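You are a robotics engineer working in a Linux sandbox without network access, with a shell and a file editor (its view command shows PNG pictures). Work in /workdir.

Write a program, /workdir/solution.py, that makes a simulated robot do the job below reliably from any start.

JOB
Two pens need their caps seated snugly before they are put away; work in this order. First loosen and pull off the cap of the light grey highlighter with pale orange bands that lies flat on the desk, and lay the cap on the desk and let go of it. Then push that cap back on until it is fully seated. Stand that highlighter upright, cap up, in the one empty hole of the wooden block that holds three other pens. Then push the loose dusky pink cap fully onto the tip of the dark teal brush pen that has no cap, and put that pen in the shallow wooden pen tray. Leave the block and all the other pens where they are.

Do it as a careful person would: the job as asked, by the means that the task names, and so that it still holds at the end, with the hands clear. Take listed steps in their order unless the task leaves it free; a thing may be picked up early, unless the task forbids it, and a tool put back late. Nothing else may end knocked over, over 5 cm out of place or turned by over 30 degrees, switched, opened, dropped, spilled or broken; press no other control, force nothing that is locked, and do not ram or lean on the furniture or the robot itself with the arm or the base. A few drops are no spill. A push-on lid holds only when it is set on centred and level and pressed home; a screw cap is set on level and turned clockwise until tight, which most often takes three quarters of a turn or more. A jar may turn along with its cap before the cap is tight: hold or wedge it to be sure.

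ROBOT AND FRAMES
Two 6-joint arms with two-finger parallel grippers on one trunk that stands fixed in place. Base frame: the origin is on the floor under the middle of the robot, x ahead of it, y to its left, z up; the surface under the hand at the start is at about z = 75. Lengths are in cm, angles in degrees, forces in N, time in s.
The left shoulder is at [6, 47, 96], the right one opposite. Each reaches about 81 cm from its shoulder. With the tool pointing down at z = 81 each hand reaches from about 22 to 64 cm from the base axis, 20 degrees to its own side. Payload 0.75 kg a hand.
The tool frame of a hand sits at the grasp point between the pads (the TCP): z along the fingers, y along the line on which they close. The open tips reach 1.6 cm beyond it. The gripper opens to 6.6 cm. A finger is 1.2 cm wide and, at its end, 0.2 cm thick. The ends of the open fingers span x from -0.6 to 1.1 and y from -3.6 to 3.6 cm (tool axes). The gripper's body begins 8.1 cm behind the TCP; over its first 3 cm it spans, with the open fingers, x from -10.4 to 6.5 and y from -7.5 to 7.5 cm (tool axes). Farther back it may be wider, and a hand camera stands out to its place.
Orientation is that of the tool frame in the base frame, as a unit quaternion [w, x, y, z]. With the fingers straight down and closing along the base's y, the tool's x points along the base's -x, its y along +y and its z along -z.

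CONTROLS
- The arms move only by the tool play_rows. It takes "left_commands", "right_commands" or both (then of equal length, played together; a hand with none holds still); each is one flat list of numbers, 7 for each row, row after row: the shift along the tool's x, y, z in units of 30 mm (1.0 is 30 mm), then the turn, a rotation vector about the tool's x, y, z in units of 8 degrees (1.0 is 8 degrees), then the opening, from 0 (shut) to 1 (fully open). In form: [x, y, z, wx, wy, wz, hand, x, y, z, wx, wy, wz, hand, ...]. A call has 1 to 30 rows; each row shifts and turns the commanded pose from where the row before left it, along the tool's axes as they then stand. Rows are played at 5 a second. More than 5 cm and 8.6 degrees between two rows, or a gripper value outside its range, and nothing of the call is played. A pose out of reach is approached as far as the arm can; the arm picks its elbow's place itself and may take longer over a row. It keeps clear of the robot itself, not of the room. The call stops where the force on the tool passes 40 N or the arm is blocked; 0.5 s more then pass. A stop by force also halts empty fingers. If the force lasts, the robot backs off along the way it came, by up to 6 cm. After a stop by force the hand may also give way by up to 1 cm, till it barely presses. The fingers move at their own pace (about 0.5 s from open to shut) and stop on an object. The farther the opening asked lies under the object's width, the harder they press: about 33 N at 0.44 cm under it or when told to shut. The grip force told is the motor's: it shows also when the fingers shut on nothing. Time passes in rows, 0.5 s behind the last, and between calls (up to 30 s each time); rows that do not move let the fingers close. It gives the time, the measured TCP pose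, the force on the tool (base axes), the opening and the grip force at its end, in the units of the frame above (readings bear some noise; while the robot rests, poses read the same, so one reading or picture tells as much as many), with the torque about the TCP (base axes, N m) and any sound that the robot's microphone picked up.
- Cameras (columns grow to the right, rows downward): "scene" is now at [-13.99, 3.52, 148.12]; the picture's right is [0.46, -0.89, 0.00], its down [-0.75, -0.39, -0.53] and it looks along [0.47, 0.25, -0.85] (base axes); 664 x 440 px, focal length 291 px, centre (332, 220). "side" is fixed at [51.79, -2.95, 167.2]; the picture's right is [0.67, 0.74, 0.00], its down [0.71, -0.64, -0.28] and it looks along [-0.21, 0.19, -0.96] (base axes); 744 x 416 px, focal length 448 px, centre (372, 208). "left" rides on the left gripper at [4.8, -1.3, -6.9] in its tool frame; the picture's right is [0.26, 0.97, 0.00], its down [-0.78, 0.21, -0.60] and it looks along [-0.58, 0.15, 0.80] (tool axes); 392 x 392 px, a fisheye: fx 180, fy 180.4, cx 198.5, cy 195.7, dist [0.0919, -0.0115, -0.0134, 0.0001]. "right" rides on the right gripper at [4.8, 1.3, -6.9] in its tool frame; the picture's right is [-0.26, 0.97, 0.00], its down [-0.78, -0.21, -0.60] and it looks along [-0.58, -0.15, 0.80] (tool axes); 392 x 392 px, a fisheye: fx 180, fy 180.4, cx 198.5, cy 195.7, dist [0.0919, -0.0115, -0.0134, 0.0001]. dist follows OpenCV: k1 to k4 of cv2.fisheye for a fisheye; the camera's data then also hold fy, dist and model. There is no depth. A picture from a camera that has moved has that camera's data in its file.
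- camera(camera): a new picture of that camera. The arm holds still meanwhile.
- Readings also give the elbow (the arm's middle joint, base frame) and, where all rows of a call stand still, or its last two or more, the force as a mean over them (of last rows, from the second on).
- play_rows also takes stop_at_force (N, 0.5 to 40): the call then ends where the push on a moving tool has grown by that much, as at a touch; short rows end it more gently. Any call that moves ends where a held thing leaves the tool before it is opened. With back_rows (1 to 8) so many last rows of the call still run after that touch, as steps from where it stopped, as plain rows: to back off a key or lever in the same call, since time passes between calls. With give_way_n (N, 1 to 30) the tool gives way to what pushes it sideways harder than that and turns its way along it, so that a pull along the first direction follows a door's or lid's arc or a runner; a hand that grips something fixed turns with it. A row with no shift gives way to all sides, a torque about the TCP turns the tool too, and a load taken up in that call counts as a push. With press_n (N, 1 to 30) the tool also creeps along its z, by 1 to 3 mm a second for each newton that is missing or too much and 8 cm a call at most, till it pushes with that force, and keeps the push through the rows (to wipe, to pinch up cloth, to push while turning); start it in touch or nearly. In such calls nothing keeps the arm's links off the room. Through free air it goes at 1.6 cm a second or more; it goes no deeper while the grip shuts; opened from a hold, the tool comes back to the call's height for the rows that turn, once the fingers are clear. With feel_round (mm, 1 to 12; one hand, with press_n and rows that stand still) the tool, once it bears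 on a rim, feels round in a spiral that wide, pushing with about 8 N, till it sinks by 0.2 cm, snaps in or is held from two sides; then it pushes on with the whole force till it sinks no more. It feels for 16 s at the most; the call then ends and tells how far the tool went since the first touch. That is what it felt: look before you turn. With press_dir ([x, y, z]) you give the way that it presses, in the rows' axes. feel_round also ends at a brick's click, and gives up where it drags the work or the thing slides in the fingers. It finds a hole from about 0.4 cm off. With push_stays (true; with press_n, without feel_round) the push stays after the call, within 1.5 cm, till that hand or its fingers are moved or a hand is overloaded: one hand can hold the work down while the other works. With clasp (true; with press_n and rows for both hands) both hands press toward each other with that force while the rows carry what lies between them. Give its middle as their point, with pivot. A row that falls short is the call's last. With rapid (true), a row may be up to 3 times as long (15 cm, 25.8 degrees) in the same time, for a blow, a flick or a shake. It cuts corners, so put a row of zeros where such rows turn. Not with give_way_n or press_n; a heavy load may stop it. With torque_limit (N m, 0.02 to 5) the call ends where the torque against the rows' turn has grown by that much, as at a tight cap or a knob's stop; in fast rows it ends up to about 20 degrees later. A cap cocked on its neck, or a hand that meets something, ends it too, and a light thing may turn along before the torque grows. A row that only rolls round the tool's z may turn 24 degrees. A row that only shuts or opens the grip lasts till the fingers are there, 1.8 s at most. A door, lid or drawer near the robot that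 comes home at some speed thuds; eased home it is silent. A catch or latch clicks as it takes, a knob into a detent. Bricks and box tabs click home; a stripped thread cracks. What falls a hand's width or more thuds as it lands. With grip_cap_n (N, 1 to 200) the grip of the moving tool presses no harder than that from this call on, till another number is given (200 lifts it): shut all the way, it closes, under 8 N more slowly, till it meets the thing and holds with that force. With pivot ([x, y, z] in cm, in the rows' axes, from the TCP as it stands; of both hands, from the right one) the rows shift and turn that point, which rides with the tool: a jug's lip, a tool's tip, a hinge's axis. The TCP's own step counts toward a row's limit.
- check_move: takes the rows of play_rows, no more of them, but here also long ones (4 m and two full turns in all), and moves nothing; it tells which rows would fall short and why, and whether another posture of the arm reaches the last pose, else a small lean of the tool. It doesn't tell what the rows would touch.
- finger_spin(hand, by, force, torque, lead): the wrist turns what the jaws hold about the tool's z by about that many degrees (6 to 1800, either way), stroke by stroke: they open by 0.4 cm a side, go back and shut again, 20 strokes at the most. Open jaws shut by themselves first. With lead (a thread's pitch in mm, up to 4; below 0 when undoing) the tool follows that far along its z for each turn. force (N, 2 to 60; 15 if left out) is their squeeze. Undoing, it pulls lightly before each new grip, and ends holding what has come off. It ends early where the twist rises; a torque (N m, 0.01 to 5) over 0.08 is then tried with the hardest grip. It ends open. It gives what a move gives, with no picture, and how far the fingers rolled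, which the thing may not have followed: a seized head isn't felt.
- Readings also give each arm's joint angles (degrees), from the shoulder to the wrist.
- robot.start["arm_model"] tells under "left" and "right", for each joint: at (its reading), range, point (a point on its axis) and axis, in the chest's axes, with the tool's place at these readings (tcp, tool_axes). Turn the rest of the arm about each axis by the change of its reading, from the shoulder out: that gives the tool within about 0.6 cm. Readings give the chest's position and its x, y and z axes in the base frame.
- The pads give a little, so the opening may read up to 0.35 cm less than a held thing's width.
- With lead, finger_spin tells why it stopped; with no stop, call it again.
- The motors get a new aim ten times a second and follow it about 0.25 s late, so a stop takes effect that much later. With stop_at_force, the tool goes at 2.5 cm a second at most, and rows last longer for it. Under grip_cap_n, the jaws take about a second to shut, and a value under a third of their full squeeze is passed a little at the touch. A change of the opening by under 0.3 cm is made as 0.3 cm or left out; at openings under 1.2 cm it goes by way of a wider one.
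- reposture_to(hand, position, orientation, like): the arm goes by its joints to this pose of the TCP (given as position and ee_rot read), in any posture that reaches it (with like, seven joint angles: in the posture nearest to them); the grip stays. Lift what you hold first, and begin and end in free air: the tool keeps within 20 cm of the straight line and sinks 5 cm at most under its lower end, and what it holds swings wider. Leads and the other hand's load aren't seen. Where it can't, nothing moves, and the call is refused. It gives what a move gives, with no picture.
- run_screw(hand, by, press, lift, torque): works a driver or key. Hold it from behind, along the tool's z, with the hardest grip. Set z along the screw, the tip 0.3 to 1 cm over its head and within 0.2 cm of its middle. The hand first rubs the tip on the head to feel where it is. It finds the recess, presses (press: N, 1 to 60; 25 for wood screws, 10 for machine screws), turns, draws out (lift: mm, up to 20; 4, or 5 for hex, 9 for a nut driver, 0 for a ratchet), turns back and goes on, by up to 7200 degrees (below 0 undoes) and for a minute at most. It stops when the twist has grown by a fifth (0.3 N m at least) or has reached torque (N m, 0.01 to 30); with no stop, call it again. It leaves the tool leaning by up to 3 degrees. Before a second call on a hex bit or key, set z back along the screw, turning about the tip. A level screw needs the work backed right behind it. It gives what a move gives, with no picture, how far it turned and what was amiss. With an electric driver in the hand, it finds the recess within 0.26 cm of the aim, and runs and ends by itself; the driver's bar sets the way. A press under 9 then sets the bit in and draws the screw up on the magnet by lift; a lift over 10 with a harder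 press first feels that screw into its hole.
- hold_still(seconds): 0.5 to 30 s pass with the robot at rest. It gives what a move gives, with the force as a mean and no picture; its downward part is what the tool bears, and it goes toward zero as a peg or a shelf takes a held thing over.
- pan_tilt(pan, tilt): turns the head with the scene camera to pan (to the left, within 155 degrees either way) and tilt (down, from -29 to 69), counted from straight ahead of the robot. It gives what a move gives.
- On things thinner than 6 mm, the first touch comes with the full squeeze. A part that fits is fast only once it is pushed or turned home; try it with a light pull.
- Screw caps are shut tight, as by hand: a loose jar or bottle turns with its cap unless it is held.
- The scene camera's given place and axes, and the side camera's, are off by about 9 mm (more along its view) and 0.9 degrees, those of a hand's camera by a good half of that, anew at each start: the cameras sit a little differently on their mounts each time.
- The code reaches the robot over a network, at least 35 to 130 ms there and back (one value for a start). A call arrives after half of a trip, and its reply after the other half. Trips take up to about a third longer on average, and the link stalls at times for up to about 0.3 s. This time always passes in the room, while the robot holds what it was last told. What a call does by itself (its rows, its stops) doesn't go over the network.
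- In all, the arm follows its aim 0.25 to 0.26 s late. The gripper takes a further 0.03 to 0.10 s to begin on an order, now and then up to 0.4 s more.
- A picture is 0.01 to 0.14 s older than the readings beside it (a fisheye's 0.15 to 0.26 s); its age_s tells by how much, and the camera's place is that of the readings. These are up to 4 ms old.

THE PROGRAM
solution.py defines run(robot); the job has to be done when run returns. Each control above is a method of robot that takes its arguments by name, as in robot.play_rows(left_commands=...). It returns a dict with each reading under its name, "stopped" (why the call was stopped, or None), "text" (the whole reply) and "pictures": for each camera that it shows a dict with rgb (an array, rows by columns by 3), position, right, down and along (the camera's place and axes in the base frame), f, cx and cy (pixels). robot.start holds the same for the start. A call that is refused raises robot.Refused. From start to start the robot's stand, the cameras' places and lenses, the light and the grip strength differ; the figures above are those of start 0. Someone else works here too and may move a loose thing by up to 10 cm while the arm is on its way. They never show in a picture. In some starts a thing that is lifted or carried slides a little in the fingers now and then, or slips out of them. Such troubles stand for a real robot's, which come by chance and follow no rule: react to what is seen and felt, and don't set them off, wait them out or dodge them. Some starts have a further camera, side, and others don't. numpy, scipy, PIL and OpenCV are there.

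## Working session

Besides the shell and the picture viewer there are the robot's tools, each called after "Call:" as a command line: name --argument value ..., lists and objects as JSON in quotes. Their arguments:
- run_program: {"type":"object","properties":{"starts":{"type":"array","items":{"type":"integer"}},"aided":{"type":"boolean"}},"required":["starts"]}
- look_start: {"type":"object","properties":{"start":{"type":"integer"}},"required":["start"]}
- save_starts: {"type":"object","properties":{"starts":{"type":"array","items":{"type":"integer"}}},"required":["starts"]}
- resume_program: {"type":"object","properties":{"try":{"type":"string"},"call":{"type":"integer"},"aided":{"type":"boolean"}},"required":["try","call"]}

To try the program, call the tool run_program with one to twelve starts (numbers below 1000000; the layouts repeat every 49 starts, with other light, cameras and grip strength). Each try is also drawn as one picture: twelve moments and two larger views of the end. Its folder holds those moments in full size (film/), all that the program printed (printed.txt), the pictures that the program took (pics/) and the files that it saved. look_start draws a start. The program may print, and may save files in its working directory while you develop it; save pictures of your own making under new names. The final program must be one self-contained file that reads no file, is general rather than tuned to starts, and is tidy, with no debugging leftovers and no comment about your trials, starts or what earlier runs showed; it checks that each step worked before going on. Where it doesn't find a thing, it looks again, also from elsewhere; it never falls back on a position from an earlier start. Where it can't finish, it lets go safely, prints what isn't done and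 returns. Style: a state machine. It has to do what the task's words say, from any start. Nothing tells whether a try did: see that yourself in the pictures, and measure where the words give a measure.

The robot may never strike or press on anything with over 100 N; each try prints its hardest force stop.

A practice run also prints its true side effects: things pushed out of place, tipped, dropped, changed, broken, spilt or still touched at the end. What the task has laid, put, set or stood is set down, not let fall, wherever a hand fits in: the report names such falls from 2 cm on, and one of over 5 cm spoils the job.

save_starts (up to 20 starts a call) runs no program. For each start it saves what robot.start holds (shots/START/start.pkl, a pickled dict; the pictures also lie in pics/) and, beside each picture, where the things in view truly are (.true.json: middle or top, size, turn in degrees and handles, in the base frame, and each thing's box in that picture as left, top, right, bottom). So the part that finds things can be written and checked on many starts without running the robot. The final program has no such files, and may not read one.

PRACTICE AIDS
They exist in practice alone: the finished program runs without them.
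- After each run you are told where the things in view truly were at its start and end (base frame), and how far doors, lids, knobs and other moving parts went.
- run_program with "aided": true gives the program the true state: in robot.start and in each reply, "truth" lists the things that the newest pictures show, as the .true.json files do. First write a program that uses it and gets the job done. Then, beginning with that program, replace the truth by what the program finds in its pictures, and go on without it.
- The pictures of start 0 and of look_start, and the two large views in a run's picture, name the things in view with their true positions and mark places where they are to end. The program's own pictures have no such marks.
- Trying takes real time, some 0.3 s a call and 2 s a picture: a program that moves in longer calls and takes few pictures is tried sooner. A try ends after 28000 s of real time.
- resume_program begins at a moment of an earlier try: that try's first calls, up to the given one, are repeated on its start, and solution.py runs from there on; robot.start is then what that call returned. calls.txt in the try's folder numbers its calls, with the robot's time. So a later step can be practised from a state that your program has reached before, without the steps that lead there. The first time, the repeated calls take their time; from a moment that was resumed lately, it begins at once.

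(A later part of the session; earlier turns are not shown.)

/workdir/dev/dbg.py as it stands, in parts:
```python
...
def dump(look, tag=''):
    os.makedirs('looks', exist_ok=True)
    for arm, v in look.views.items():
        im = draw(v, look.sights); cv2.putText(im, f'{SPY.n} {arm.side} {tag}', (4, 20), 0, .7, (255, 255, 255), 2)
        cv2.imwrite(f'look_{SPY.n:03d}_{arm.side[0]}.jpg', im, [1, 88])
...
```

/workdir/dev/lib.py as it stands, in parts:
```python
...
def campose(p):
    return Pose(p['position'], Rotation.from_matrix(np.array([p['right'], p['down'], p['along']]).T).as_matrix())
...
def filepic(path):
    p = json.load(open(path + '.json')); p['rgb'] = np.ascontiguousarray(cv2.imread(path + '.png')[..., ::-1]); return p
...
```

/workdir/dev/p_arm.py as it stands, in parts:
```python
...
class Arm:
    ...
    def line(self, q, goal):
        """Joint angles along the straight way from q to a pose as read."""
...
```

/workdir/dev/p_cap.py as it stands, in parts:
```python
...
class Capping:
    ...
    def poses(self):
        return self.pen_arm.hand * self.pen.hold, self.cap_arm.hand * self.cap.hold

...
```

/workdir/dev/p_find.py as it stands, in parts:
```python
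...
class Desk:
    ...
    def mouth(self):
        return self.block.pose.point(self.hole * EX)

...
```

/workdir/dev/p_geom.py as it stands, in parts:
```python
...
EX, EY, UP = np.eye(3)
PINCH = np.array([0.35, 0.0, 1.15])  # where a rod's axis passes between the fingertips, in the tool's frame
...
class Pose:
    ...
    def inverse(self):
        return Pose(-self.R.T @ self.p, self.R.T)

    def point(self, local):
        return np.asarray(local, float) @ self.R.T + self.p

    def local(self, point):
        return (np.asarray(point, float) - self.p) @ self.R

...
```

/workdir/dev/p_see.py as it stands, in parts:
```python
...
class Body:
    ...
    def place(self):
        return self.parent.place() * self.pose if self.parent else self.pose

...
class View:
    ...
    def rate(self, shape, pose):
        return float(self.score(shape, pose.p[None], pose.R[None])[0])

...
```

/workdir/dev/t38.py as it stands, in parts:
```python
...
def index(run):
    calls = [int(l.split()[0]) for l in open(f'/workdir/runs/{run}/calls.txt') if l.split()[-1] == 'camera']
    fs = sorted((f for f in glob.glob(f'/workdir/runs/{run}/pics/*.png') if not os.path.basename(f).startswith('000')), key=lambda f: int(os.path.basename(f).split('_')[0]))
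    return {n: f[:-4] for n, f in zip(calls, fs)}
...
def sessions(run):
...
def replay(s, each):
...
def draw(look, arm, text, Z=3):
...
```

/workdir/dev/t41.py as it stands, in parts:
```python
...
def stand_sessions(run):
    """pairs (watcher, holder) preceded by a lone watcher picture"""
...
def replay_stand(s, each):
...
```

```bash
cd /workdir/dev; cat > t42.py <<'EOF'
from t41 import *
for run in sys.argv[1:]:
  for s in stand_sessions(run):
    first = []
    def each(st, k, n, look):
        pen = st.arm.hand * st.pen.hold; foot = pen.point(-10 * EX) - st.desk.mouth()
        if k == 1: first.extend([st.arm.bias * st.pen.hold, st.desk.mouth()])
        if k >= 1:
            read = st.arm.pose * first[0]
            print(n, 'seen foot', foot, 'tilt', np.degrees(pen.R[:2, 0]), '| read foot', read.point(-10 * EX) - first[1], 'tilt', np.degrees(read.R[:2, 0]))
    print(run); replay_stand(s, each)
EOF
export OMP_NUM_THREADS=1; python t42.py 041_start606060 041_start1111; grep -n "STICTION =\|STIFFNESS =" p_arm.py
```

```text
041_start606060
189 seen foot [-0.33  0.08  0.7 ] tilt [ 1.36 -0.24] | read foot [-0.33  0.08  0.7 ] tilt [ 1.36 -0.24]
193 seen foot [-0.24 -0.03  1.01] tilt [1.12 0.43] | read foot [-0.01 -0.03  1.02] tilt [-0.21  0.27]
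197 seen foot [0.41 0.11 1.04] tilt [-1.2  -0.27] | read foot [0.33 0.11 1.06] tilt [-1.72 -0.1 ]
201 seen foot [-0.13 -0.05  0.92] tilt [0.   0.42] | read foot [-0.08 -0.09  0.88] tilt [-0.45  0.35]
205 seen foot [-0.12  0.08  0.82] tilt [ 0.72 -0.66] | read foot [ 0.1  -0.04  0.78] tilt [-0.79  0.01]
208 seen foot [ 0.39 -0.12  0.98] tilt [-1.17  1.13] | read foot [ 0.3  -0.05  0.99] tilt [-2.02  0.45]
212 seen foot [-0.15  0.07  0.79] tilt [-0.59 -0.83] | read foot [-0.16  0.08  0.79] tilt [-0.85 -0.65]
216 seen foot [-0.21  0.04  1.  ] tilt [0.96 0.71] | read foot [-0.03  0.08  1.04] tilt [-0.4  0.2]
220 seen foot [ 0.12 -0.03  0.71] tilt [-0.64 -0.07] | read foot [ 0.08 -0.03  0.8 ] tilt [-1.1  -0.17]
224 seen foot [0.03 0.14 1.34] tilt [-0.87 -0.32] | read foot [-0.01  0.1   1.3 ] tilt [-0.77 -0.35]
228 seen foot [-0.22 -0.03  0.98] tilt [ 1.38 -0.02] | read foot [-0.06 -0.04  1.02] tilt [-0.17 -0.17]
231 seen foot [ 0.19 -0.06  0.92] tilt [-1.03  0.29] | read foot [ 0.15 -0.03  0.94] tilt [-1.49 -0.11]
235 seen foot [-0.18 -0.04  0.91] tilt [ 0.32 -0.13] | read foot [-0.09 -0.03  0.96] tilt [-0.72 -0.2 ]
238 seen foot [-0.01 -0.08  0.87] tilt [-0.07  0.18] | read foot [ 0.08 -0.08  0.94] tilt [-1.02  0.17]
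242 seen foot [0.45 0.08 1.06] tilt [-1.28  0.13] | read foot [0.36 0.13 1.03] tilt [-1.79 -0.27]
245 seen foot [-0.23  0.08  0.94] tilt [ 0.7  -0.66] | read foot [0.01 0.07 0.87] tilt [-0.83 -0.52]
249 seen foot [0.21 0.11 0.74] tilt [-0.84 -0.01] | read foot [0.17 0.1  0.81] tilt [-1.45  0.1 ]
252 seen foot [-0.04 -0.07  0.79] tilt [0.05 0.23] | read foot [-0.03 -0.09  0.8 ] tilt [-0.91  0.23]
041_start606060
303 seen foot [-0.1   0.04  0.94] tilt [-0.25  0.28] | read foot [-0.1   0.04  0.94] tilt [-0.25  0.28]
306 seen foot [-0.26  0.01 -1.43] tilt [2.48 0.01] | read foot [ 0.05 -0.04 -1.41] tilt [-0.16  0.02]
309 seen foot [ 0.09 -0.05 -3.72] tilt [-2.27  0.41] | read foot [ 0.54 -0.04 -3.44] tilt [-2.94 -0.11]
312 seen foot [-0.07  0.07 -5.33] tilt [ 0.41 -0.37] | read foot [ 0.44 -0.04 -5.02] tilt [-0.69 -0.22]
041_start1111
223 seen foot [ 0.06 -0.04  0.95] tilt [-1.49  0.19] | read foot [ 0.06 -0.04  0.95] tilt [-1.49  0.19]
226 seen foot [-0.04 -0.11 -1.17] tilt [-0.23  0.56] | read foot [ 0.04 -0.09 -1.13] tilt [0.02 0.09]
229 seen foot [-0.09 -0.05 -3.5 ] tilt [0.61 0.07] | read foot [ 0.09 -0.04 -3.33] tilt [ 0.32 -0.37]
232 seen foot [ 0.02  0.06 -5.08] tilt [-0.69 -0.55] | read foot [ 0.49  0.06 -4.85] tilt [-0.7  -0.62]
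6:STICTION = rad([0.12, 0.95, 0.35, 0.12, 0.2, 0.12])
7:STIFFNESS = 100 * np.array([110, 200, 200, 55, 55, 55.0])  # N cm per radian
```

```bash
cd /workdir/dev; export OMP_NUM_THREADS=1; python t38.py 041_start12321 0 2 6 10 14 18 2>&1 | cut -c1-150
```

```text
194 [5.48 2.48 3.01 0.  ] [2.43 0.5 ] [0.77, 0.52, 0.65] | [-3.68  0.16] 28 | [1.84 0.04] 27
198 [2.53 0.87 4.3  0.  ] [-0.87 -0.02] [0.78, 0.43, 0.67] | [-3.67  0.16] 28 | [1.61 0.06] 27
201 [2.93 0.36 2.94 0.  ] [-0.34 -0.09] [0.78, 0.44, 0.66] | [-3.67  0.16] 28 | [1.62 0.09] 27
204 [3.05 0.09 1.69 0.  ] [-0.08 -0.04] [0.78, 0.42, 0.67] | [-3.67  0.17] 28 | [1.62 0.08] 27
207 [3.08 0.06 0.93 0.  ] [-0.06  0.02] [0.78, 0.43, 0.67] | [-3.68  0.17] 28 | [1.61 0.06] 28
211 [3.14 0.03 0.5  0.  ] [-0.   -0.03] [0.78, 0.42, 0.67] | [-3.68  0.17] 28 | [1.6  0.06] 28
214 [3.05 0.08 0.36 0.  ] [ 0.08 -0.  ] [0.78, 0.44, 0.68] | [-3.67  0.17] 28 | [1.6  0.06] 28
217 [2.72 0.09 0.52 0.  ] [ 0.08 -0.05] [0.78, 0.42, 0.67] | [-3.68  0.17] 28 | [ 1.92 -0.03] 27
220 [3.03 0.01 0.54 0.  ] [ 0.01 -0.  ] [0.78, 0.72, 0.67] | [-3.68  0.17] 28 | [1.75 0.06] 27
223 [3.   0.17 0.69 0.  ] [-0.16  0.05] [0.78, 0.45, 0.67] | [-3.68  0.17] 28 | [1.6  0.06] 28
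226 [2.8  0.76 5.75 1.  ] [-0.76 -0.12] [0.78, 0.45, 0.66, 0.25] | [-3.68  0.2 ] 28 | [1.6  0.08] 27
229 [2.98 0.19 2.69 0.  ] [-0.19 -0.05] [0.78, 0.46, 0.67] | [-3.68  0.17] 28 | [1.6  0.06] 28
232 [3.01 0.15 1.67 0.  ] [-0.14 -0.04] [0.78, 0.42, 0.67] | [-3.67  0.17] 28 | [1.6  0.06] 28
235 [2.71 0.81 5.47 1.  ] [-0.79 -0.15] [0.78, 0.43, 0.66, 0.23] | [-3.68  0.18] 28 | [1.59 0.12] 28
238 [3.43 0.63 1.84 0.  ] [0.62 0.09] [0.78, 0.44, 0.68] | [-3.67  0.17] 28 | [1.6  0.06] 28
241 [3.03 0.16 0.71 0.  ] [0.15 0.05] [0.78, 0.45, 0.67] | [-3.68  0.17] 28 | [1.59 0.06] 28
245 [3.36 0.96 4.43 0.  ] [0.95 0.14] [0.78, 0.45, 0.69] | [-3.68  0.17] 28 | [1.6  0.06] 28
248 [2.8  0.57 2.9  1.  ] [-0.56 -0.09] [0.78, 0.45, 0.67, 0.22] | [-3.68  0.18] 28 | [1.59 0.14] 28
252 [3.34 0.61 2.37 0.  ] [0.59 0.16] [0.78, 0.44, 0.68] | [-3.68  0.17] 28 | [1.6  0.06] 28
255 [2.7  0.59 3.36 1.  ] [-0.58 -0.12] [0.78, 0.43, 0.67, 0.22] | [-3.67  0.18] 28 | [1.6 0.1] 28
258 [3.36 0.72 3.33 0.  ] [0.71 0.08] [0.78, 0.48, 0.69] | [-3.68  0.18] 28 | [1.59 0.07] 27
263 [2.95 0.29 1.74 0.  ] [0.29 0.03] [0.79, 0.49, 0.68] | [-3.68  0.17] 28 | [1.6  0.06] 28
267 [2.91 0.1  0.45 0.  ] [ 0.01 -0.1 ] [0.78, 0.46, 0.67] | [-3.68  0.18] 28 | [1.6  0.06] 28
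270 [3.03 0.08 0.37 0.  ] [0.07 0.04] [0.78, 0.46, 0.67] | [-3.68  0.17] 28 | [1.6  0.06] 28
274 [3.04 0.03 0.22 0.  ] [0.   0.03] [0.78, 0.44, 0.67] | [-3.68  0.17] 28 | [1.6  0.06] 28
277 [2.84 0.04 0.5  0.  ] [-0.04 -0.01] [0.78, 0.6, 0.67] | [-3.68  0.17] 28 | [1.8  0.06] 27
282 [2.94 0.1  0.35 0.  ] [0.09 0.03] [0.78, 0.45, 0.68] | [-3.67  0.17] 28 | [1.6  0.06] 27
285 [2.7  0.92 4.86 1.  ] [-0.89 -0.24] [0.78, 0.43, 0.66, 0.22] | [-3.68  0.18] 28 | [1.58 0.14] 28
288 [3.43 0.7  1.35 0.  ] [0.69 0.08] [0.78, 0.47, 0.68] | [-3.68  0.18] 28 | [1.6  0.06] 28
291 [2.8  0.63 3.72 1.  ] [-0.62 -0.12] [0.78, 0.44, 0.66, 0.22] | [-3.68  0.17] 28 | [1.57 0.17] 28
294 [3.32 0.55 1.85 0.  ] [0.55 0.05] [0.78, 0.43, 0.68] | [-3.68  0.17] 28 | [1.59 0.07] 27
```

View /workdir/m.png

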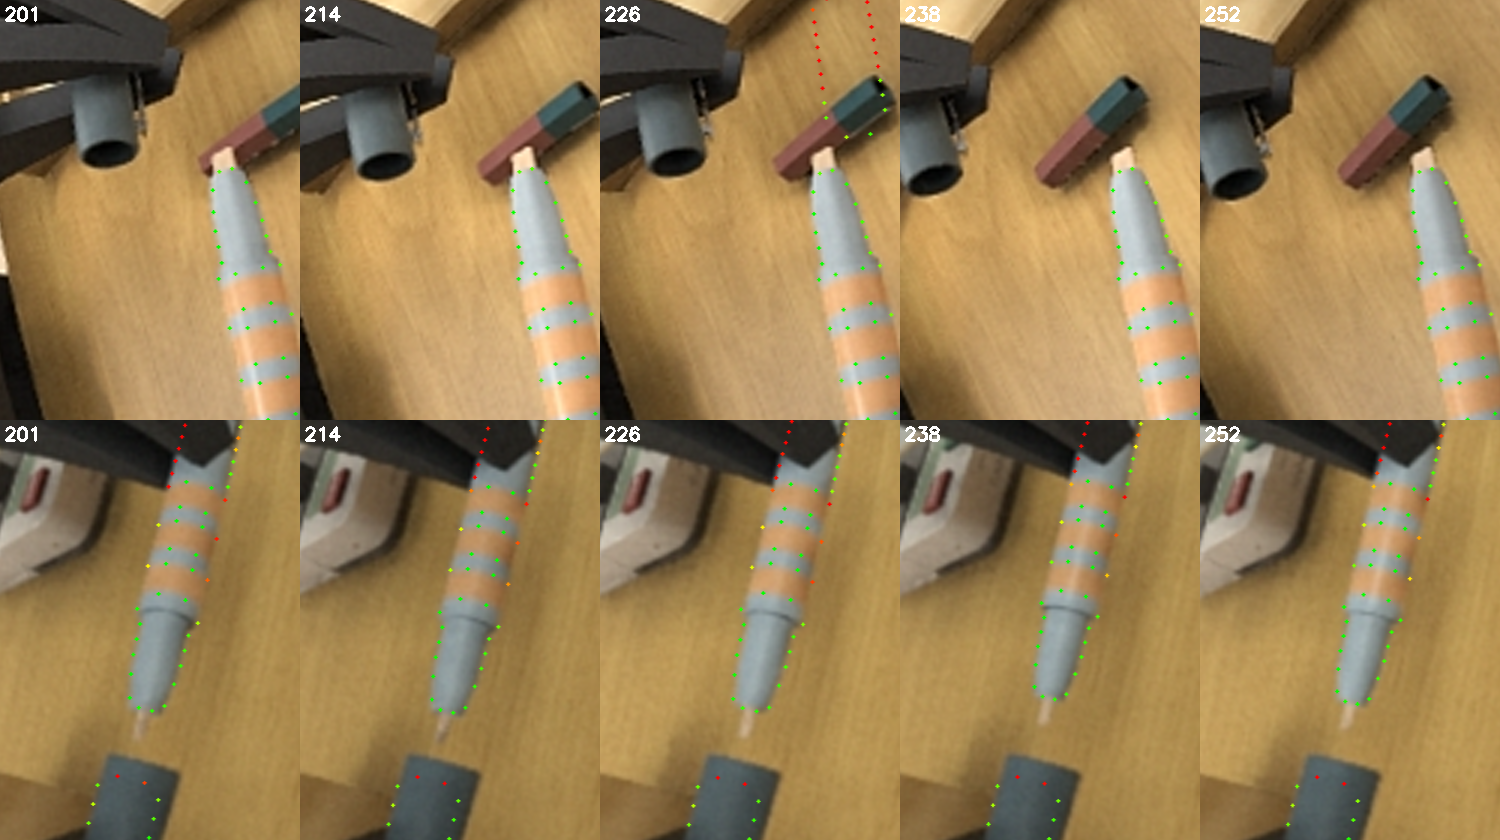

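```bash
cd /workdir/dev; export OMP_NUM_THREADS=1; cat > t43.py <<'EOF'
from t38 import *
run, side, a, b = sys.argv[1], sys.argv[2], int(sys.argv[3]), int(sys.argv[4])
ims = []
for n, f in index(run).items():
    if a <= n <= b and f.endswith(side):
        p = filepic(f); h = campose(p) * NOM[side].inverse()
        print(n, h.p, h.R[:, 2], h.point(PINCH))
        im = cv2.resize(np.ascontiguousarray(p['rgb'][70:230, 130:290, ::-1]), (320, 320), interpolation=cv2.INTER_CUBIC)
        cv2.putText(im, str(n), (4, 20), 0, .7, (255, 255, 255), 2); ims.append(im)
while len(ims) % 5: ims.append(np.zeros_like(ims[0]))
cv2.imwrite('/workdir/m.png', np.vstack([np.hstack(ims[k:k + 5]) for k in range(0, len(ims), 5)]))
EOF
python t43.py 041_start12321 left 125 202; sed -n 125,200p ../runs/041_start12321/calls.txt | awk '{printf "%s:%s ", $1, substr($4,1,3)}'; grep -n "PINCH =" p_*.py
```

```text
174 [ 31.76 -13.56  84.  ] [ 0.24 -0.39 -0.89] [ 32.2  -14.27  83.13]
178 [ 31.2  -13.75  79.1 ] [ 0.24 -0.38 -0.89] [ 31.65 -14.45  78.23]
182 [ 31.16 -14.12  77.57] [ 0.24 -0.39 -0.89] [ 31.61 -14.84  76.71]
189 [ 31.76 -13.84  80.96] [ 0.25 -0.39 -0.89] [ 32.22 -14.55  80.1 ]
195 [37.22 -5.42 84.32] [ 0.76 -0.46 -0.45] [37.96 -6.25 83.89]
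199 [37.22 -5.41 84.35] [ 0.76 -0.46 -0.45] [37.96 -6.25 83.92]
202 [37.22 -5.41 84.35] [ 0.76 -0.46 -0.45] [37.96 -6.25 83.92]
125:cam 126:pla 127:pla 128:cam 129:pla 130:pla 131:cam 132:pla 133:pla 134:pla 135:pla 136:pla 137:cam 138:pla 139:pla 140:pla 141:pla 142:pla 143:pla 144:pla 145:pla 146:pla 147:pla 148:pla 149:pla 150:pla 151:cam 152:pla 153:pla 154:cam 155:pla 156:pla 157:cam 158:pla 159:pla 160:cam 161:pla 162:pla 163:pla 164:pla 165:pla 166:pla 167:cam 168:pla 169:pla 170:pla 171:pla 172:pla 173:pla 174:cam 175:pla 176:pla 177:pla 178:cam 179:pla 180:pla 181:pla 182:cam 183:pla 184:pla 185:pla 186:pla 187:pla 188:pla 189:cam 190:pla 191:pla 192:pla 193:pla 194:cam 195:cam 196:pla 197:pla 198:cam 199:cam 200:pla p_geom.py:17:PINCH = np.array([0.35, 0.0, 1.15])  # where a rod's axis passes between the fingertips, in the tool's frame
```

View /workdir/m.png

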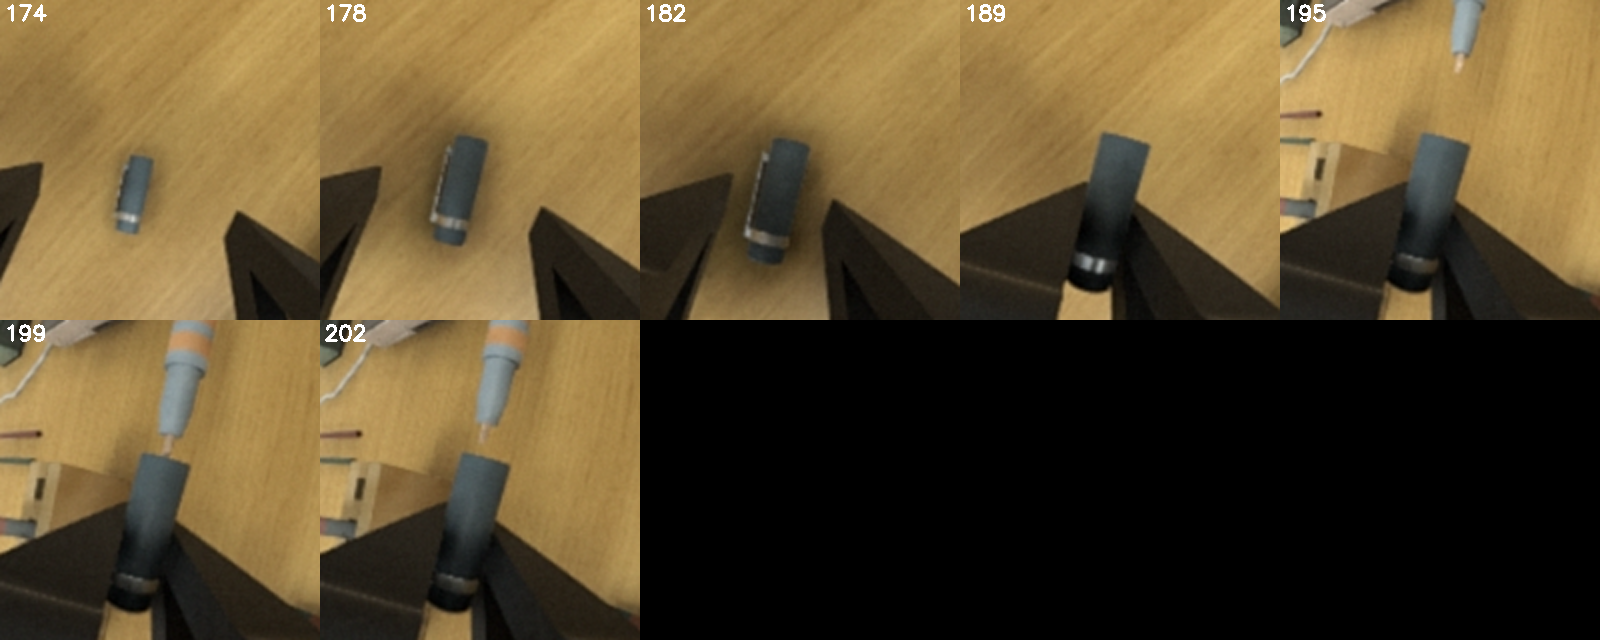

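```bash
cd /workdir/dev; cat t39.py; sed -n '/^class Thing/,/^class Holder/p' p_find.py; cat p_job.py | sed -n 1,140p
```

```text
from t38 import *
from multiprocessing import Pool
def one(s):
    run, pics = s['run'], {}
    rig = NS(robot=NS(camera=lambda camera: {'pictures': pics}))
    desk = Desk(); pen = desk.marker if s['pen_side'] == 'right' else desk.brush
    side = 'left' if s['pen_side'] == 'right' else 'right'
    a = Arm2(); a.side, a.mount, a.bias = side, NOM[side], HERE
    calibrate(a, [(filepic(f'/workdir/runs/{run}/pics/000_{side}'), 6.6), (filepic(parked(run, side)), 6.6)])
    t = a.load = pen.cap; a.width = 2 * t.shape.radius - 0.1
    pics[side] = filepic(index(run)[s['before'][side]]); a.pose = campose(pics[side]) * NOM[side].inverse()
    lean = np.degrees(np.arcsin(abs(a.pose.R[2, 0]))); out = []
    for d in (0.1, -0.4, -0.9, -1.4):
        t.hold = t.first_hold = centred(hold_for(t.grasp.places[0], t.grasp.facing, lean), d)
        look = Look(rig, a); out.append(look.views[a].climb(t.shape, look.loads[a].place(), IN_HAND)[0])
    return f"{run[:3]}_{run[9:]:7s}{s['pen_side'][0]} {s['pairs'][0][0]:3d} n{len(s['pairs']):2d} " + ' '.join(f'{v:.2f}' for v in out), np.array(out), len(s['pairs']), s['pen_side']
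if __name__ == '__main__':
    S = [s for d in sorted(glob.glob('/workdir/runs/03[3-9]*') + glob.glob('/workdir/runs/04*')) for s in sessions(os.path.basename(d))]
    R = Pool(4).map(one, S, 1)
    for side in SIDES:
        G = sorted((r for r in R if r[3] == side), key=lambda r: -(r[1][2:].max() - r[1][0]))
        print(side, len(G), 'median', np.median([r[1] for r in G], 0))
        for r in G[:9]: print(r[0], f'{r[1][2:].max() - r[1][0]:.2f}')
        print('long:', [r[0] for r in G[9:] if r[2] > 13])


# ---------------------------------------------------------------- the job

class Job:
    """The state machine. Each state does one step, checks it and names the next state.

    prepare, survey, uncap, lay_cap, recap, stand, clear,
    survey, cap_brush, put_in_tray, clear,
    survey, review, inspect, clear.
    After any trouble: recover, clear, survey, and on with the first step that is not done.
    """

    STEPS = {"uncap": "pull the cap off the highlighter", "lay_cap": "lay that cap on the desk",
             "recap": "push that cap back on", "stand": "stand the highlighter in the block",
             "cap_brush": "push the pink cap onto the brush pen", "put_in_tray": "put the brush pen in the tray",
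             "review": "see that the brush pen lies in the tray", "inspect": "see that the highlighter still stands"}
    TRIES = 6

    def __init__(self, robot):
        self.robot, self.desk = robot, Desk()
        self.rig = Rig(robot, self.desk.boxes())
        self.hands = Hands(self.rig, self.desk)
        self.left, self.right = self.rig.arms
        self.todo, self.failures = list(self.STEPS), Counter()
        self.troubles = (Trouble, robot.Refused, np.linalg.LinAlgError)

    def run(self):
        state = "prepare"
        while state:
            self.hands.failures = self.failures[len(self.todo)]
            try:
                state = getattr(self, state)()
            except self.troubles as trouble:
                print(f"{state}: {trouble}")
                self.failures[len(self.todo)] += 1
                state = "recover" if self.failures[len(self.todo)] < self.TRIES else "give_up"

    def done(self, step):
        self.todo.remove(step)
        return self.todo[0] if self.todo else "clear"

    def pen(self):
        """The pen that the next step is about."""
        return self.desk.marker if "stand" in self.todo else self.desk.brush

    def is_capping(self, arm):
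        """Whether an arm's load is a pen whose tip may be in the cap that the other one holds."""
        return isinstance(arm.load, Pen) and Capping(self.hands, arm.load, arm).joined()

    def views(self):
        """Views of the desk: from the head, turned this way and that, then from the hands."""
        for pan, tilt in ((5, 52), (-15, 60), (25, 60)):
            self.rig.read(self.robot.pan_tilt(pan=pan, tilt=tilt))
            picture = self.robot.camera(camera="scene")["pictures"]["scene"]
            yield View(picture, Body(camera_pose(picture)))
        for arm, y in ((self.right, -12), (self.left, 24), (self.right, 0)):
            self.rig.grip(arm, 6.6)
            self.rig.travel(arm, Pose((36, y, 101), grasp_frame(EX, -UP, 30)))
            yield Look(self.rig, arm).views[arm]
            self.rig.park(arm)

    def prepare(self):
        """Takes the hands out of the head's sight and finds how their cameras sit."""
        start = self.robot.start
        for arm in self.rig.arms:
            self.rig.grip(arm, 6.6)
            self.rig.park(arm)
            calibrate(arm, [(start["pictures"][arm.side], start[arm.side + "_gripper_width"]),
                            (self.robot.camera(camera=arm.side)["pictures"][arm.side], arm.width)])
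        return "survey"

    def survey(self):
        """Finds the block, the tray and the loose things that the next step needs."""
        desk, pen = self.desk, self.pen()
        for thing in desk.things():
            thing.pose = None
        desk.tray.known = False
        wanted = [pen] if pen.capped or pen.in_doubt else [pen, pen.cap]
        for count, view in enumerate(self.views()):
            if count == 0:
                desk.bare = TopView(view, 0).bare()
            if not desk.find_holders(view):
                continue
            self.rig.boxes = desk.boxes(filled=pen is desk.brush)
            if all([thing.pose or desk.find(thing, view) for thing in wanted]):
                return "examine" if pen.in_doubt else self.todo[0]
        missing = [holder for holder in (desk.block, desk.tray) if not holder.known]
        missing += [thing for thing in wanted if thing.pose is None]
        raise Trouble(f"the {missing[0].name} is not to be seen")

    def examine(self):
        """Looks from close by whether a pen that left the fingers has its cap on."""
        pen = self.pen()
        self.hands.hover(pen, self.hands.any_pick(pen))
        capping = {"stand": "recap", "put_in_tray": "cap_brush"}.get(self.todo[0])
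        if capping and not pen.capped:
            self.todo.insert(0, capping)
        return "clear"

    def uncap(self):
        marker = self.desk.marker
        self.hands.take(self.right, marker)
        if marker.capped:
            capping = Capping(self.hands, marker, self.right)
            capping.clasp()
            capping.pull_off()
        return self.done("uncap")

    def lay_cap(self):
        cap = self.desk.marker.cap
        self.hands.take(self.left, cap)
        self.hands.lay(self.left, (self.left, cap.grasp))
        return self.done("lay_cap")

    def seat_cap(self, pen, arm):
        """Ends with the capped pen in an arm's hand. A cap that may be only loosely on is first taken off."""
        capping, other = Capping(self.hands, pen, arm), self.rig.other(arm)
        if not pen.capped:
            self.hands.bring_in_reach(other, pen.cap, pen.cap.grasp)
        self.hands.take(arm, pen)
        if pen.capped:
            capping.clasp()
            capping.pull_off()
        else:
            self.hands.take(other, pen.cap)
            capping.meet()
        capping.thread()
        capping.press()

    def recap(self):
        self.seat_cap(self.desk.marker, self.right)
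        return self.done("recap")

    def stand(self):
        arm, standing = self.right, Standing(self.hands, self.right)
        if arm.load:
            self.rig.park(self.left)
            self.hands.lay(arm, (arm, STANDING_GRASP))
        self.hands.take(arm, self.desk.marker, STANDING_GRASP)
```

```bash
cd /workdir/dev; export OMP_NUM_THREADS=1; time python t39.py; sed -n 60,118p p_find.py; nproc
```

```text
left 88 median [0.7  0.7  0.67 0.62]
039_142857 l 242 n 8 0.71 0.74 0.74 0.68 0.03
037_4242   l 391 n 8 0.61 0.65 0.64 0.58 0.03
033_47     l 273 n 8 0.71 0.75 0.74 0.67 0.03
040_4242   l 238 n 8 0.58 0.61 0.61 0.55 0.03
034_55     l 301 n 8 0.76 0.79 0.78 0.70 0.03
038_103    l 238 n 9 0.62 0.65 0.64 0.60 0.02
037_31337  l 243 n 9 0.67 0.69 0.69 0.64 0.02
041_1111   l 284 n10 0.72 0.74 0.74 0.67 0.02
039_362880 l 330 n 8 0.71 0.73 0.73 0.68 0.02
long: ['033_53     l 253 n29 0.74 0.74 0.69 0.67']
right 96 median [0.7  0.69 0.67 0.63]
033_43     r 101 n10 0.44 0.68 0.65 0.67 0.23
033_39     r  98 n 7 0.63 0.63 0.69 0.67 0.06
037_7919   r  96 n 8 0.67 0.71 0.72 0.71 0.05
036_2003   r  95 n31 0.73 0.77 0.75 0.76 0.03
041_12321  r 194 n31 0.77 0.80 0.80 0.73 0.02
034_43     r  96 n 7 0.66 0.67 0.68 0.66 0.02
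034_1480   r  98 n25 0.65 0.66 0.66 0.53 0.02
033_53     r  99 n 8 0.72 0.73 0.74 0.72 0.02
039_142857 r 100 n 7 0.61 0.62 0.62 0.51 0.01
long: ['039_8128   r  98 n31 0.69 0.68 0.70 0.69', '037_918273 r 103 n28 0.65 0.64 0.63 0.50', '039_362880 r  96 n27 0.72 0.71 0.70 0.65', '041_1111   r  97 n21 0.68 0.65 0.64 0.57', '041_6174   r 106 n26 0.72 0.68 0.68 0.65', '033_47     r  96 n14 0.74 0.69 0.68 0.66', '039_1234   r  98 n14 0.78 0.76 0.72 0.71', '037_577215 r  95 n20 0.81 0.75 0.70 0.68', '034_55     r 101 n20 0.82 0.78 0.69 0.66']
    """The block or the tray."""

    def __init__(self, name):
        self.name, self.known = name, False
        self.pose = self.shape = None


CELL = 1 / 3
DESK_CELLS = np.moveaxis(np.mgrid[18:70:CELL, -47:47:CELL], 0, -1)


class TopView:
    """The desk as from straight above, at some height over it, with colours as steps from that of the wood."""

    def __init__(self, view, above):
        self.places = np.dstack([DESK_CELLS, np.full(DESK_CELLS.shape[:2], DESK + above)])
        pixels = view.pixels(self.places)
        features, self.clear = view.sample(view.features, pixels), view.sample(view.clear, pixels) > 0.9
        seen = features[self.clear]
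        usual = np.median(seen[seen[:, 1] <= np.median(seen[:, 1])], axis=0)
        wooden = self.clear & (np.linalg.norm(features - usual, axis=-1) < 0.3)
        share = ndimage.gaussian_filter(wooden * 1.0, 4 / CELL)[..., None]
        wood = ndimage.gaussian_filter(features * wooden[..., None], (4 / CELL, 4 / CELL, 0))
        self.steps = features - (wood + 0.02 * usual) / (share + 0.02)

    def streaks(self, colour):
        """The cells that show a narrow thing of a colour."""
        strength = self.steps @ unit(colour)
        ridge = ndimage.gaussian_filter(strength, 0.7) - ndimage.gaussian_filter(strength, 2.5)
        return self.clear & (likeness(self.steps, np.array(colour)) > 0.3) & (ridge > 0.1 * norm(colour))

    def bare(self):
        return self.clear & (np.linalg.norm(ndimage.gaussian_filter(self.steps, (1, 1, 0)), axis=-1) < 0.22)


def search(view, shape, anchor, places, count):
    """The best level poses of a shape that put its anchor point near one of the places: (score, pose)."""
    if not len(places):
        return []
    places = places[::1 + len(places) // 1000]
    turns = np.array([rotation(UP * angle) for angle in rad(np.arange(0, 360, 6.0))])
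    origins, turns = (places[:, None] - turns @ anchor).reshape(-1, 3), np.tile(turns, (len(places), 1, 1))
    scores, middles, found = view.score(shape, origins, turns), origins + turns @ shape.centre, []
    for _ in range(count):
        k = scores.argmax()
        found.append(view.climb(shape, Pose(origins[k], turns[k]), (0.8, 0.4, 0, 0, 0, 4), pull=0.003, seeds=200))
        scores[(np.linalg.norm(middles - middles[k], axis=1) < 3) & (turns[:, :, 0] @ turns[k, :, 0] > 0.9)] = -1
    return found


def best_of(matches):
    return max(matches, key=lambda match: match[0], default=(-np.inf, None))


def inside(points, pose, half):
    """Whether points lie over a rectangle."""
    return (np.abs(pose.local(points)[..., :2]) < half[:2]).all(-1)


1
real	0m57.698s
user	1m43.663s
sys	0m1.833s
```

```bash
cd /workdir/dev; export OMP_NUM_THREADS=1; cat > t44.py <<'EOF'
from t38 import *
from multiprocessing import Pool
def one(s):
    out = []
    def each(c, k, n, r, look):
        pen, cap = c.poses(); out.append((n, np.array(r), pen.local(cap.p)[1:], draw(look, c.pen_arm, f"{s['run'][9:]} {n}", 3)[30:300, 30:290]))
    replay(s, each); return out
if __name__ == '__main__':
    S = [sessions(r)[0] for r in '039_start8128 037_start918273 039_start362880 041_start1111 041_start6174 037_start577215 034_start55 036_start2003 034_start1480 041_start2468 041_start3579 041_start9973'.split()]
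    R = Pool(4).map(one, S, 1); ims = []
    for s, o in zip(S, R):
        print(s['run'][9:], ' '.join(f"{r[0]:.1f}{'' if r[3] else '*'}/{r[1]*10:.0f}" for n, r, m, im in o))
        k = next((k for k, (n, r, m, im) in enumerate(o) if r[0] < 2.5 and k > 1), 3) - 1
        for j in (k, k + 1):
            im = o[j][3].copy(); cv2.putText(im, f"{s['run'][9:]} {o[j][0]}", (4, 20), 0, .6, (255, 255, 255), 2); ims.append(im)
    cv2.imwrite('/workdir/m.png', np.vstack([np.hstack(ims[k:k + 6]) for k in range(0, len(ims), 6)]))
EOF
python t44.py
```

```text
8128 3.3*/32 3.4/10 3.0/1 2.1/1 2.0/2 2.4/3 2.7/3 3.0/1 2.1/2 2.4/1 2.6/1 2.5/1 2.5/1 2.1/0 2.0/2 2.3/2 2.4/1 2.1/1 2.0/2 2.2/3 2.7/3 3.0/2 3.0/1 2.1/1 2.0/1 2.3/3 2.7/1 2.6/3 3.0/1 2.0/1 0.8/1
918273 3.1*/51 3.3/7 3.1/2 3.1/1 2.2/2 2.1/1 2.1/0 1.9/2 2.2/3 2.7/2 2.7/1 2.7/0 2.2/1 1.9/3 2.2/3 2.6/1 2.7/2 2.5/1 2.7/0 2.2/1 1.9/2 2.2/3 2.6/1 2.2/2 2.0/1 0.7/1 0.2/1 0.0/0
362880 4.6*/38 3.1/6 3.2/1 2.2/1 1.9/2 2.2/2 2.6/1 2.2/3 2.7/0 2.1/1 1.9/2 2.2/2 2.4/2 2.9/2 2.9/0 2.0/2 2.1/1 1.9/2 2.2/3 2.3/2 2.7/6 3.0/2 3.1/1 2.1/0 0.8/1 0.2/1 0.1/0
1111 4.0*/31 3.3/8 2.9/1 3.0/1 2.1/1 2.0/3 2.7/2 2.5/1 2.7/1 2.4/1 2.6/1 2.5/1 2.7/1 2.1/0 0.9/0 0.8/1 1.0/0 0.7/1 0.8/0 0.2/0 0.0/1
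6174 5.9*/19 3.1/2 2.9/2 3.0/0 2.1/1 1.9/2 2.2/2 2.7/6 3.0/2 3.1/1 2.1/1 1.9/2 2.2/3 1.9/2 2.1/3 2.7/3 3.1/1 3.1/2 2.0/1 1.9/2 2.2/3 2.8/1 2.0/1 0.7/1 0.1/0 0.1/0
577215 5.1*/14 3.7/8 3.0/2 3.0/0 2.1/1 2.0/2 2.4/0 2.1/2 2.5/3 3.0/3 3.0/2 3.1/1 2.9/1 2.2/1 1.9/1 2.5/0 2.2/1 1.0/1 0.2/1 0.1/0
55 5.7*/14 3.2/5 3.1/1 2.1/0 1.9/1 2.2/1 2.2/1 2.9/1 2.0/1 1.9/1 2.0/0 1.9/1 2.2/2 2.7/4 3.0/2 3.0/0 2.1/1 0.8/1 0.2/0 0.1/0
2003 3.4*/34 3.0*/4 3.1*/2 2.9*/1 3.0*/1 3.1*/0 3.0*/1 3.1*/1 3.0*/0 3.0*/1 3.2*/2 3.0*/1 3.0*/3 3.1*/1 3.2*/0 3.0*/1 3.1*/1 3.0*/1 3.0*/0 3.1*/1 3.0*/1 3.0*/1 3.0*/2 3.0*/1 3.1*/1 3.0*/1 3.0*/0 3.0*/1 3.2*/1 3.0*/1 3.0*/0
1480 4.8*/31 3.1/8 3.2/2 3.0/1 2.1/1 1.9/2 2.2/2 2.8/2 2.8/1 2.1/1 2.3/0 1.9/2 2.2/3 2.6/1 2.1/2 2.2/1 1.9/2 2.2/3 2.7/2 2.7/1 2.1/1 2.0/0 0.8/1 0.1/0 0.0/0
2468 3.6*/29 2.9/4 3.2/2 3.0/1 2.2/1 2.2/1 1.0/0 0.1/1 0.0/0
3579 5.4*/25 3.4/7 3.2/2 3.1/1 2.0/0 0.8/1 0.1/0 0.0/0
9973 5.7*/5 3.2/8 3.0/1 3.6/9 3.0/1 2.2/1 2.2/1 1.0/1 0.2/0 0.0/0
```

View /workdir/m.png

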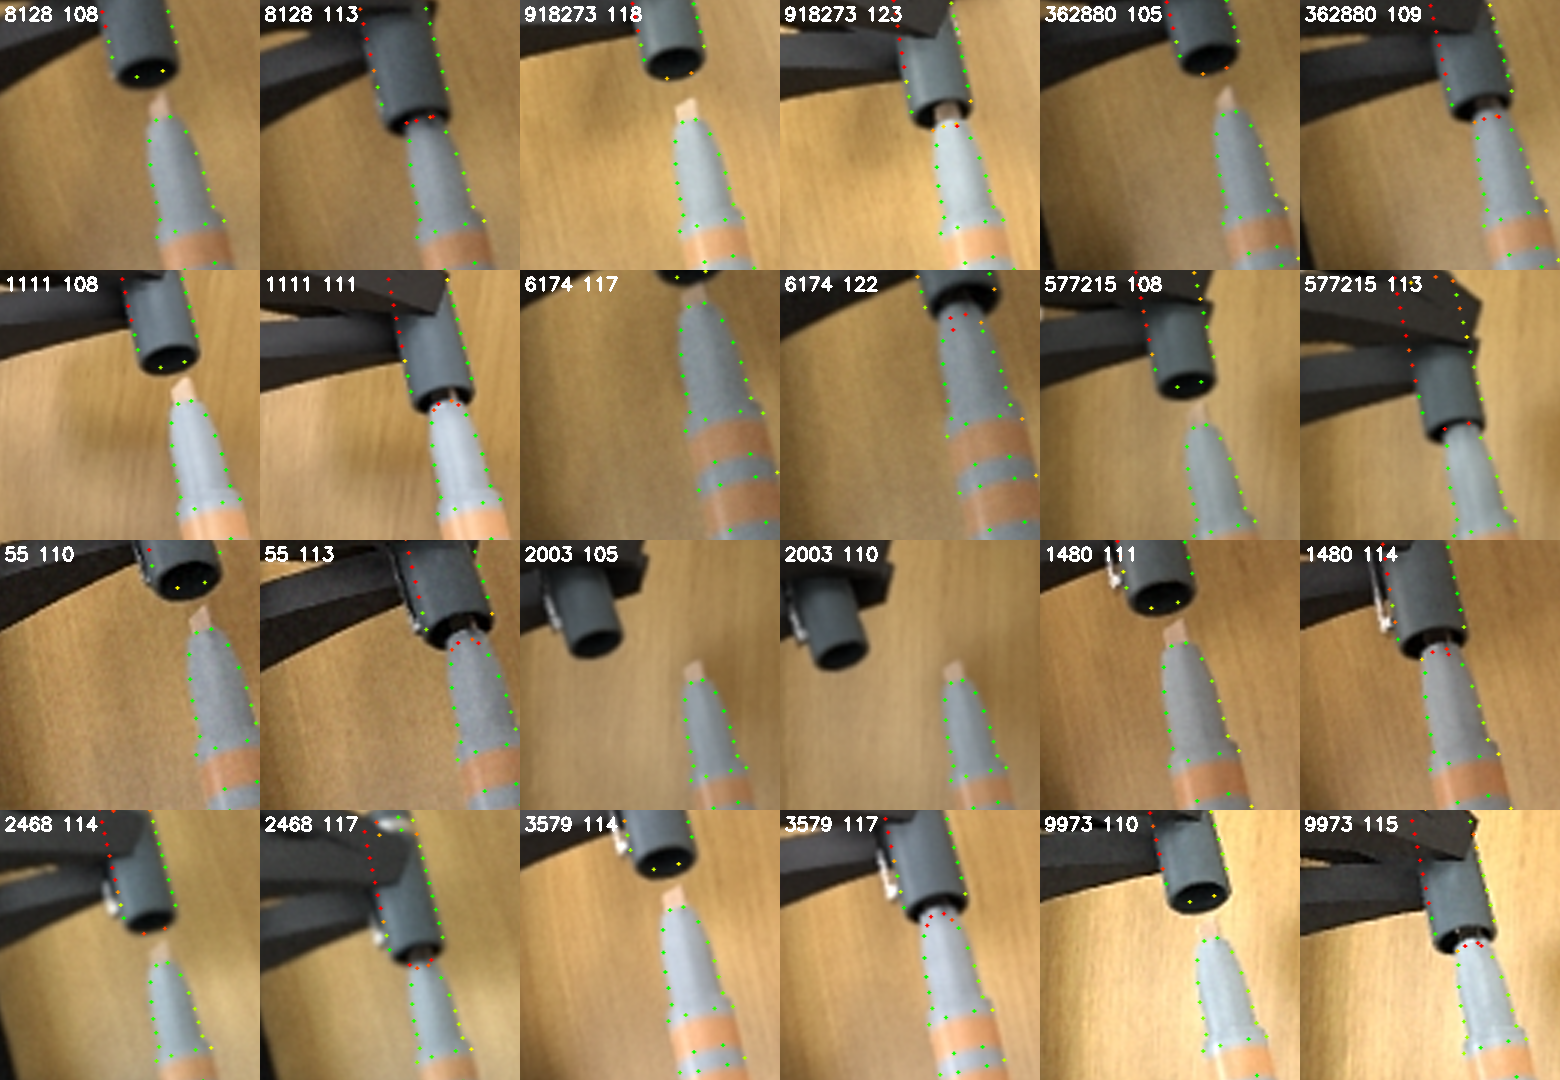

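```bash
cd /workdir/dev; export OMP_NUM_THREADS=1; sed -n 1,58p p_find.py; cat > t45.py <<'EOF'
from t38 import *
from multiprocessing import Pool
if len(sys.argv) > 2: exec(open(sys.argv[2]).read())
def one(s):
    out = []
    def each(c, k, n, r, look):
        pen, cap = c.poses(); m = pen.local(cap.p); t = np.degrees(pen.R.T @ cap.R[:, 0])
        side = np.sign((pen.R.T @ cap.R[:, 2])[1])
        out.append([n, m[0], m[1] * side, m[2], t[1] * side, t[2], r[3], side, c.cap.hold.local(PINCH)[2], look.sights[-1].view.rate(look.sights[-1].shape, look.sights[-1].body.place())])
    replay(s, each); return s['run'], s['pen_side'], np.array(out, float)
if __name__ == '__main__':
    S = [s for d in sorted(glob.glob('/workdir/runs/03[3-9]*') + glob.glob('/workdir/runs/04[01]*')) for s in sessions(os.path.basename(d))]
    if os.environ.get('ONLY'): S = [s for s in S if s['pen_side'] == os.environ['ONLY']]
    pickle.dump(Pool(4).map(one, S, 1), open(sys.argv[1], 'wb'))
EOF
time python t45.py base.pkl | tail -5
```

```text
# ---------------------------------------------------------------- the things and where they are

# Where along a thing it may be pinched, which of its ends is on the camera's side, and how the hand may lean along it
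# and roll about it. A hand that rolls far has the thing near its fingertips: good to carry it, but not to push it.
Grasp = namedtuple("Grasp", "places facing leans rolls", defaults=[(28, 20, 10), (0, 10, -10)])


class Cap:
    """A loose thing. It lies at a pose on the desk, or has a hold in a hand."""

    def __init__(self, name, pieces, colour, grasp):
        self.name, self.pieces, self.colour, self.grasp = name, pieces, colour, grasp
        self.forms = {False: (Rod(pieces), Rod(pieces, alone=True))}  # by "capped": its shape, and what tells it apart
        self.capped, self.in_doubt = False, False
        self.pose = self.hold = self.first_hold = None
        self.last_place, self.wrong_places = None, []

    @property
    def shape(self):
        return self.forms[self.capped][0]

    @property
    def middle(self):
        return self.pose.point(self.shape.centre)

    def balls(self, pose):
        along = np.linspace(self.shape.back, self.shape.front, 9)
        return np.c_[pose.point(np.outer(along, EX)), np.full(9, self.shape.radius)]

    def unlikely(self, place):
        """What speaks against the thing's lying at a place, in points of a score."""
        far = 0.0 if self.last_place is None else min(norm((place - self.last_place)[:2]), 30)
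        return 0.004 * far + 0.2 * sum(norm(place - wrong) < 3.5 for wrong in self.wrong_places)


class Pen(Cap):
    def __init__(self, name, barrel, tip, cap, colour, grasp):
        super().__init__(name, barrel, colour, grasp)
        self.cap, self.tip, self.tip_length = cap, tip, tip[-1][1]
        self.forms = {capped: (Rod(barrel + front), Rod([p for p in barrel if p[0] > -3] + front, behind=None))
                      for capped, front in ((False, tip), (True, cap.pieces))}

    def with_cap_at(self, gap):
        """What shows of the pen and of its cap while the cap's mouth is so far from the shoulder."""
        if gap > self.tip_length:
            return self.forms[False][0], self.cap.shape
        pieces = self.pieces + [piece for piece in self.tip if piece[1] < gap + 0.3]
        return Rod(pieces, before=None), Rod(self.cap.pieces, behind=WOOD if gap > self.tip[-1][0] else pieces[-1][4])

    def above_hole(self, depth):
        """What shows of the pen while its foot is so deep in a hole."""
        start = self.shape.back + max(depth, 0)
        pieces = [(max(p[0], start), *p[1:]) for p in self.shape.pieces if p[1] > start + 0.2]
        return Rod(pieces, behind=WOOD if depth < 0 else None)
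Still running in the background as job /tmp/bash_jobs.1000/05d766563c13 (pid 15404).
```

```bash
cd /workdir/dev; cat > t46.py <<'EOF'
import pickle, sys, numpy as np, cv2
np.set_printoptions(precision=3, suppress=True, linewidth=200)
R = pickle.load(open(sys.argv[1], 'rb'))
for side in ('right', 'left'):
    G = [(r, o) for r, s, o in R if s == side and len(o) > 3]
    if not G: continue
    A = np.vstack([o for r, o in G]); print(side, len(G), 'side signs', A[:, 7].mean(), 'both', A[A[:, 1] < 4.8, 6].mean(), 'rate pct', np.percentile(A[A[:, 6] > 0, 9], [2, 10, 50, 90]))
    for lo, hi in ((-.5, .35), (.35, 1.3)):
        B = A[(A[:, 1] > lo) & (A[:, 1] < hi) & (A[:, 6] > 0)]; print(' gap', lo, hi, len(B), 'mean', B[:, 1:6].mean(0), 'sd', B[:, 1:6].std(0))
    if side == 'right':
        ok, bad = [], []
        for r, o in G:
            for a, b in zip(o[1:], o[2:]):
                if 1.95 < a[1] < 2.3 and np.hypot(a[2], a[3]) < 0.2 and a[6]:
                    if b[1] < 1.3: ok.append(np.r_[a[1:6], b[1:6]])
                    elif b[1] < 2.05: bad.append(np.r_[a[1:6], b[1:6]])
        ok, bad = np.array(ok), np.array(bad)
        for n, X in (('ok', ok), ('caught', bad)): print(' ', n, len(X), 'mean', X.mean(0), '\n        sd', X.std(0))
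        im = np.full((600, 1200, 3), 255, np.uint8)
        for j, c in ((0, 1), (1, 6)):
            for t in np.arange(-.3, .31, .1):
                cv2.line(im, (int(300 + 600 * j + 900 * t), 0), (int(300 + 600 * j + 900 * t), 600), (200,) * 3 if abs(t) > .01 else (0,) * 3); cv2.line(im, (600 * j, int(300 - 900 * t)), (600 * j + 600, int(300 - 900 * t)), (200,) * 3 if abs(t) > .01 else (0,) * 3)
            for X, col in ((ok, (0, 160, 0)), (bad, (0, 0, 255))):
                for x in X: cv2.circle(im, (int(300 + 600 * j + 900 * x[c]), int(300 - 900 * x[c + 1])), 4, col, -1)
        cv2.imwrite('/workdir/m.png', im)
EOF
python t46.py base.pkl; tail -4 /tmp/bash_jobs.1000/05d766563c13/stderr
```

```text
right 96 side signs 1.0 both 0.8637316561844863 rate pct [0.222 0.288 0.416 0.567]
 gap -0.5 0.35 182 mean [ 0.112 -0.    -0.    -0.588 -0.312] sd [0.081 0.033 0.03  0.966 0.88 ]
 gap 0.35 1.3 105 mean [ 0.867 -0.005  0.013 -0.371 -0.065] sd [0.127 0.052 0.061 1.012 1.113]
  ok 94 mean [ 2.112  0.005  0.002 -0.412 -0.038  0.886 -0.004  0.019 -0.391 -0.024] 
        sd [0.075 0.052 0.051 0.788 0.399 0.103 0.055 0.059 0.931 0.742]
  caught 34 mean [ 2.13   0.037  0.021 -0.484 -0.196  1.935  0.069  0.08   0.667 -0.221] 
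        sd [0.071 0.063 0.06  0.846 0.881 0.052 0.098 0.121 1.11  0.825]
left 88 side signs 1.0 both 0.9766081871345029 rate pct [0.417 0.484 0.578 0.656]
 gap -0.5 0.35 96 mean [-0.023 -0.008 -0.013  0.249 -0.202] sd [0.23  0.029 0.03  0.577 0.673]
 gap 0.35 1.3 68 mean [ 0.569 -0.012 -0.007  0.075 -0.   ] sd [0.147 0.047 0.044 0.468 0.46 ]

real	10m14.570s
user	20m5.449s
sys	0m4.257s
```

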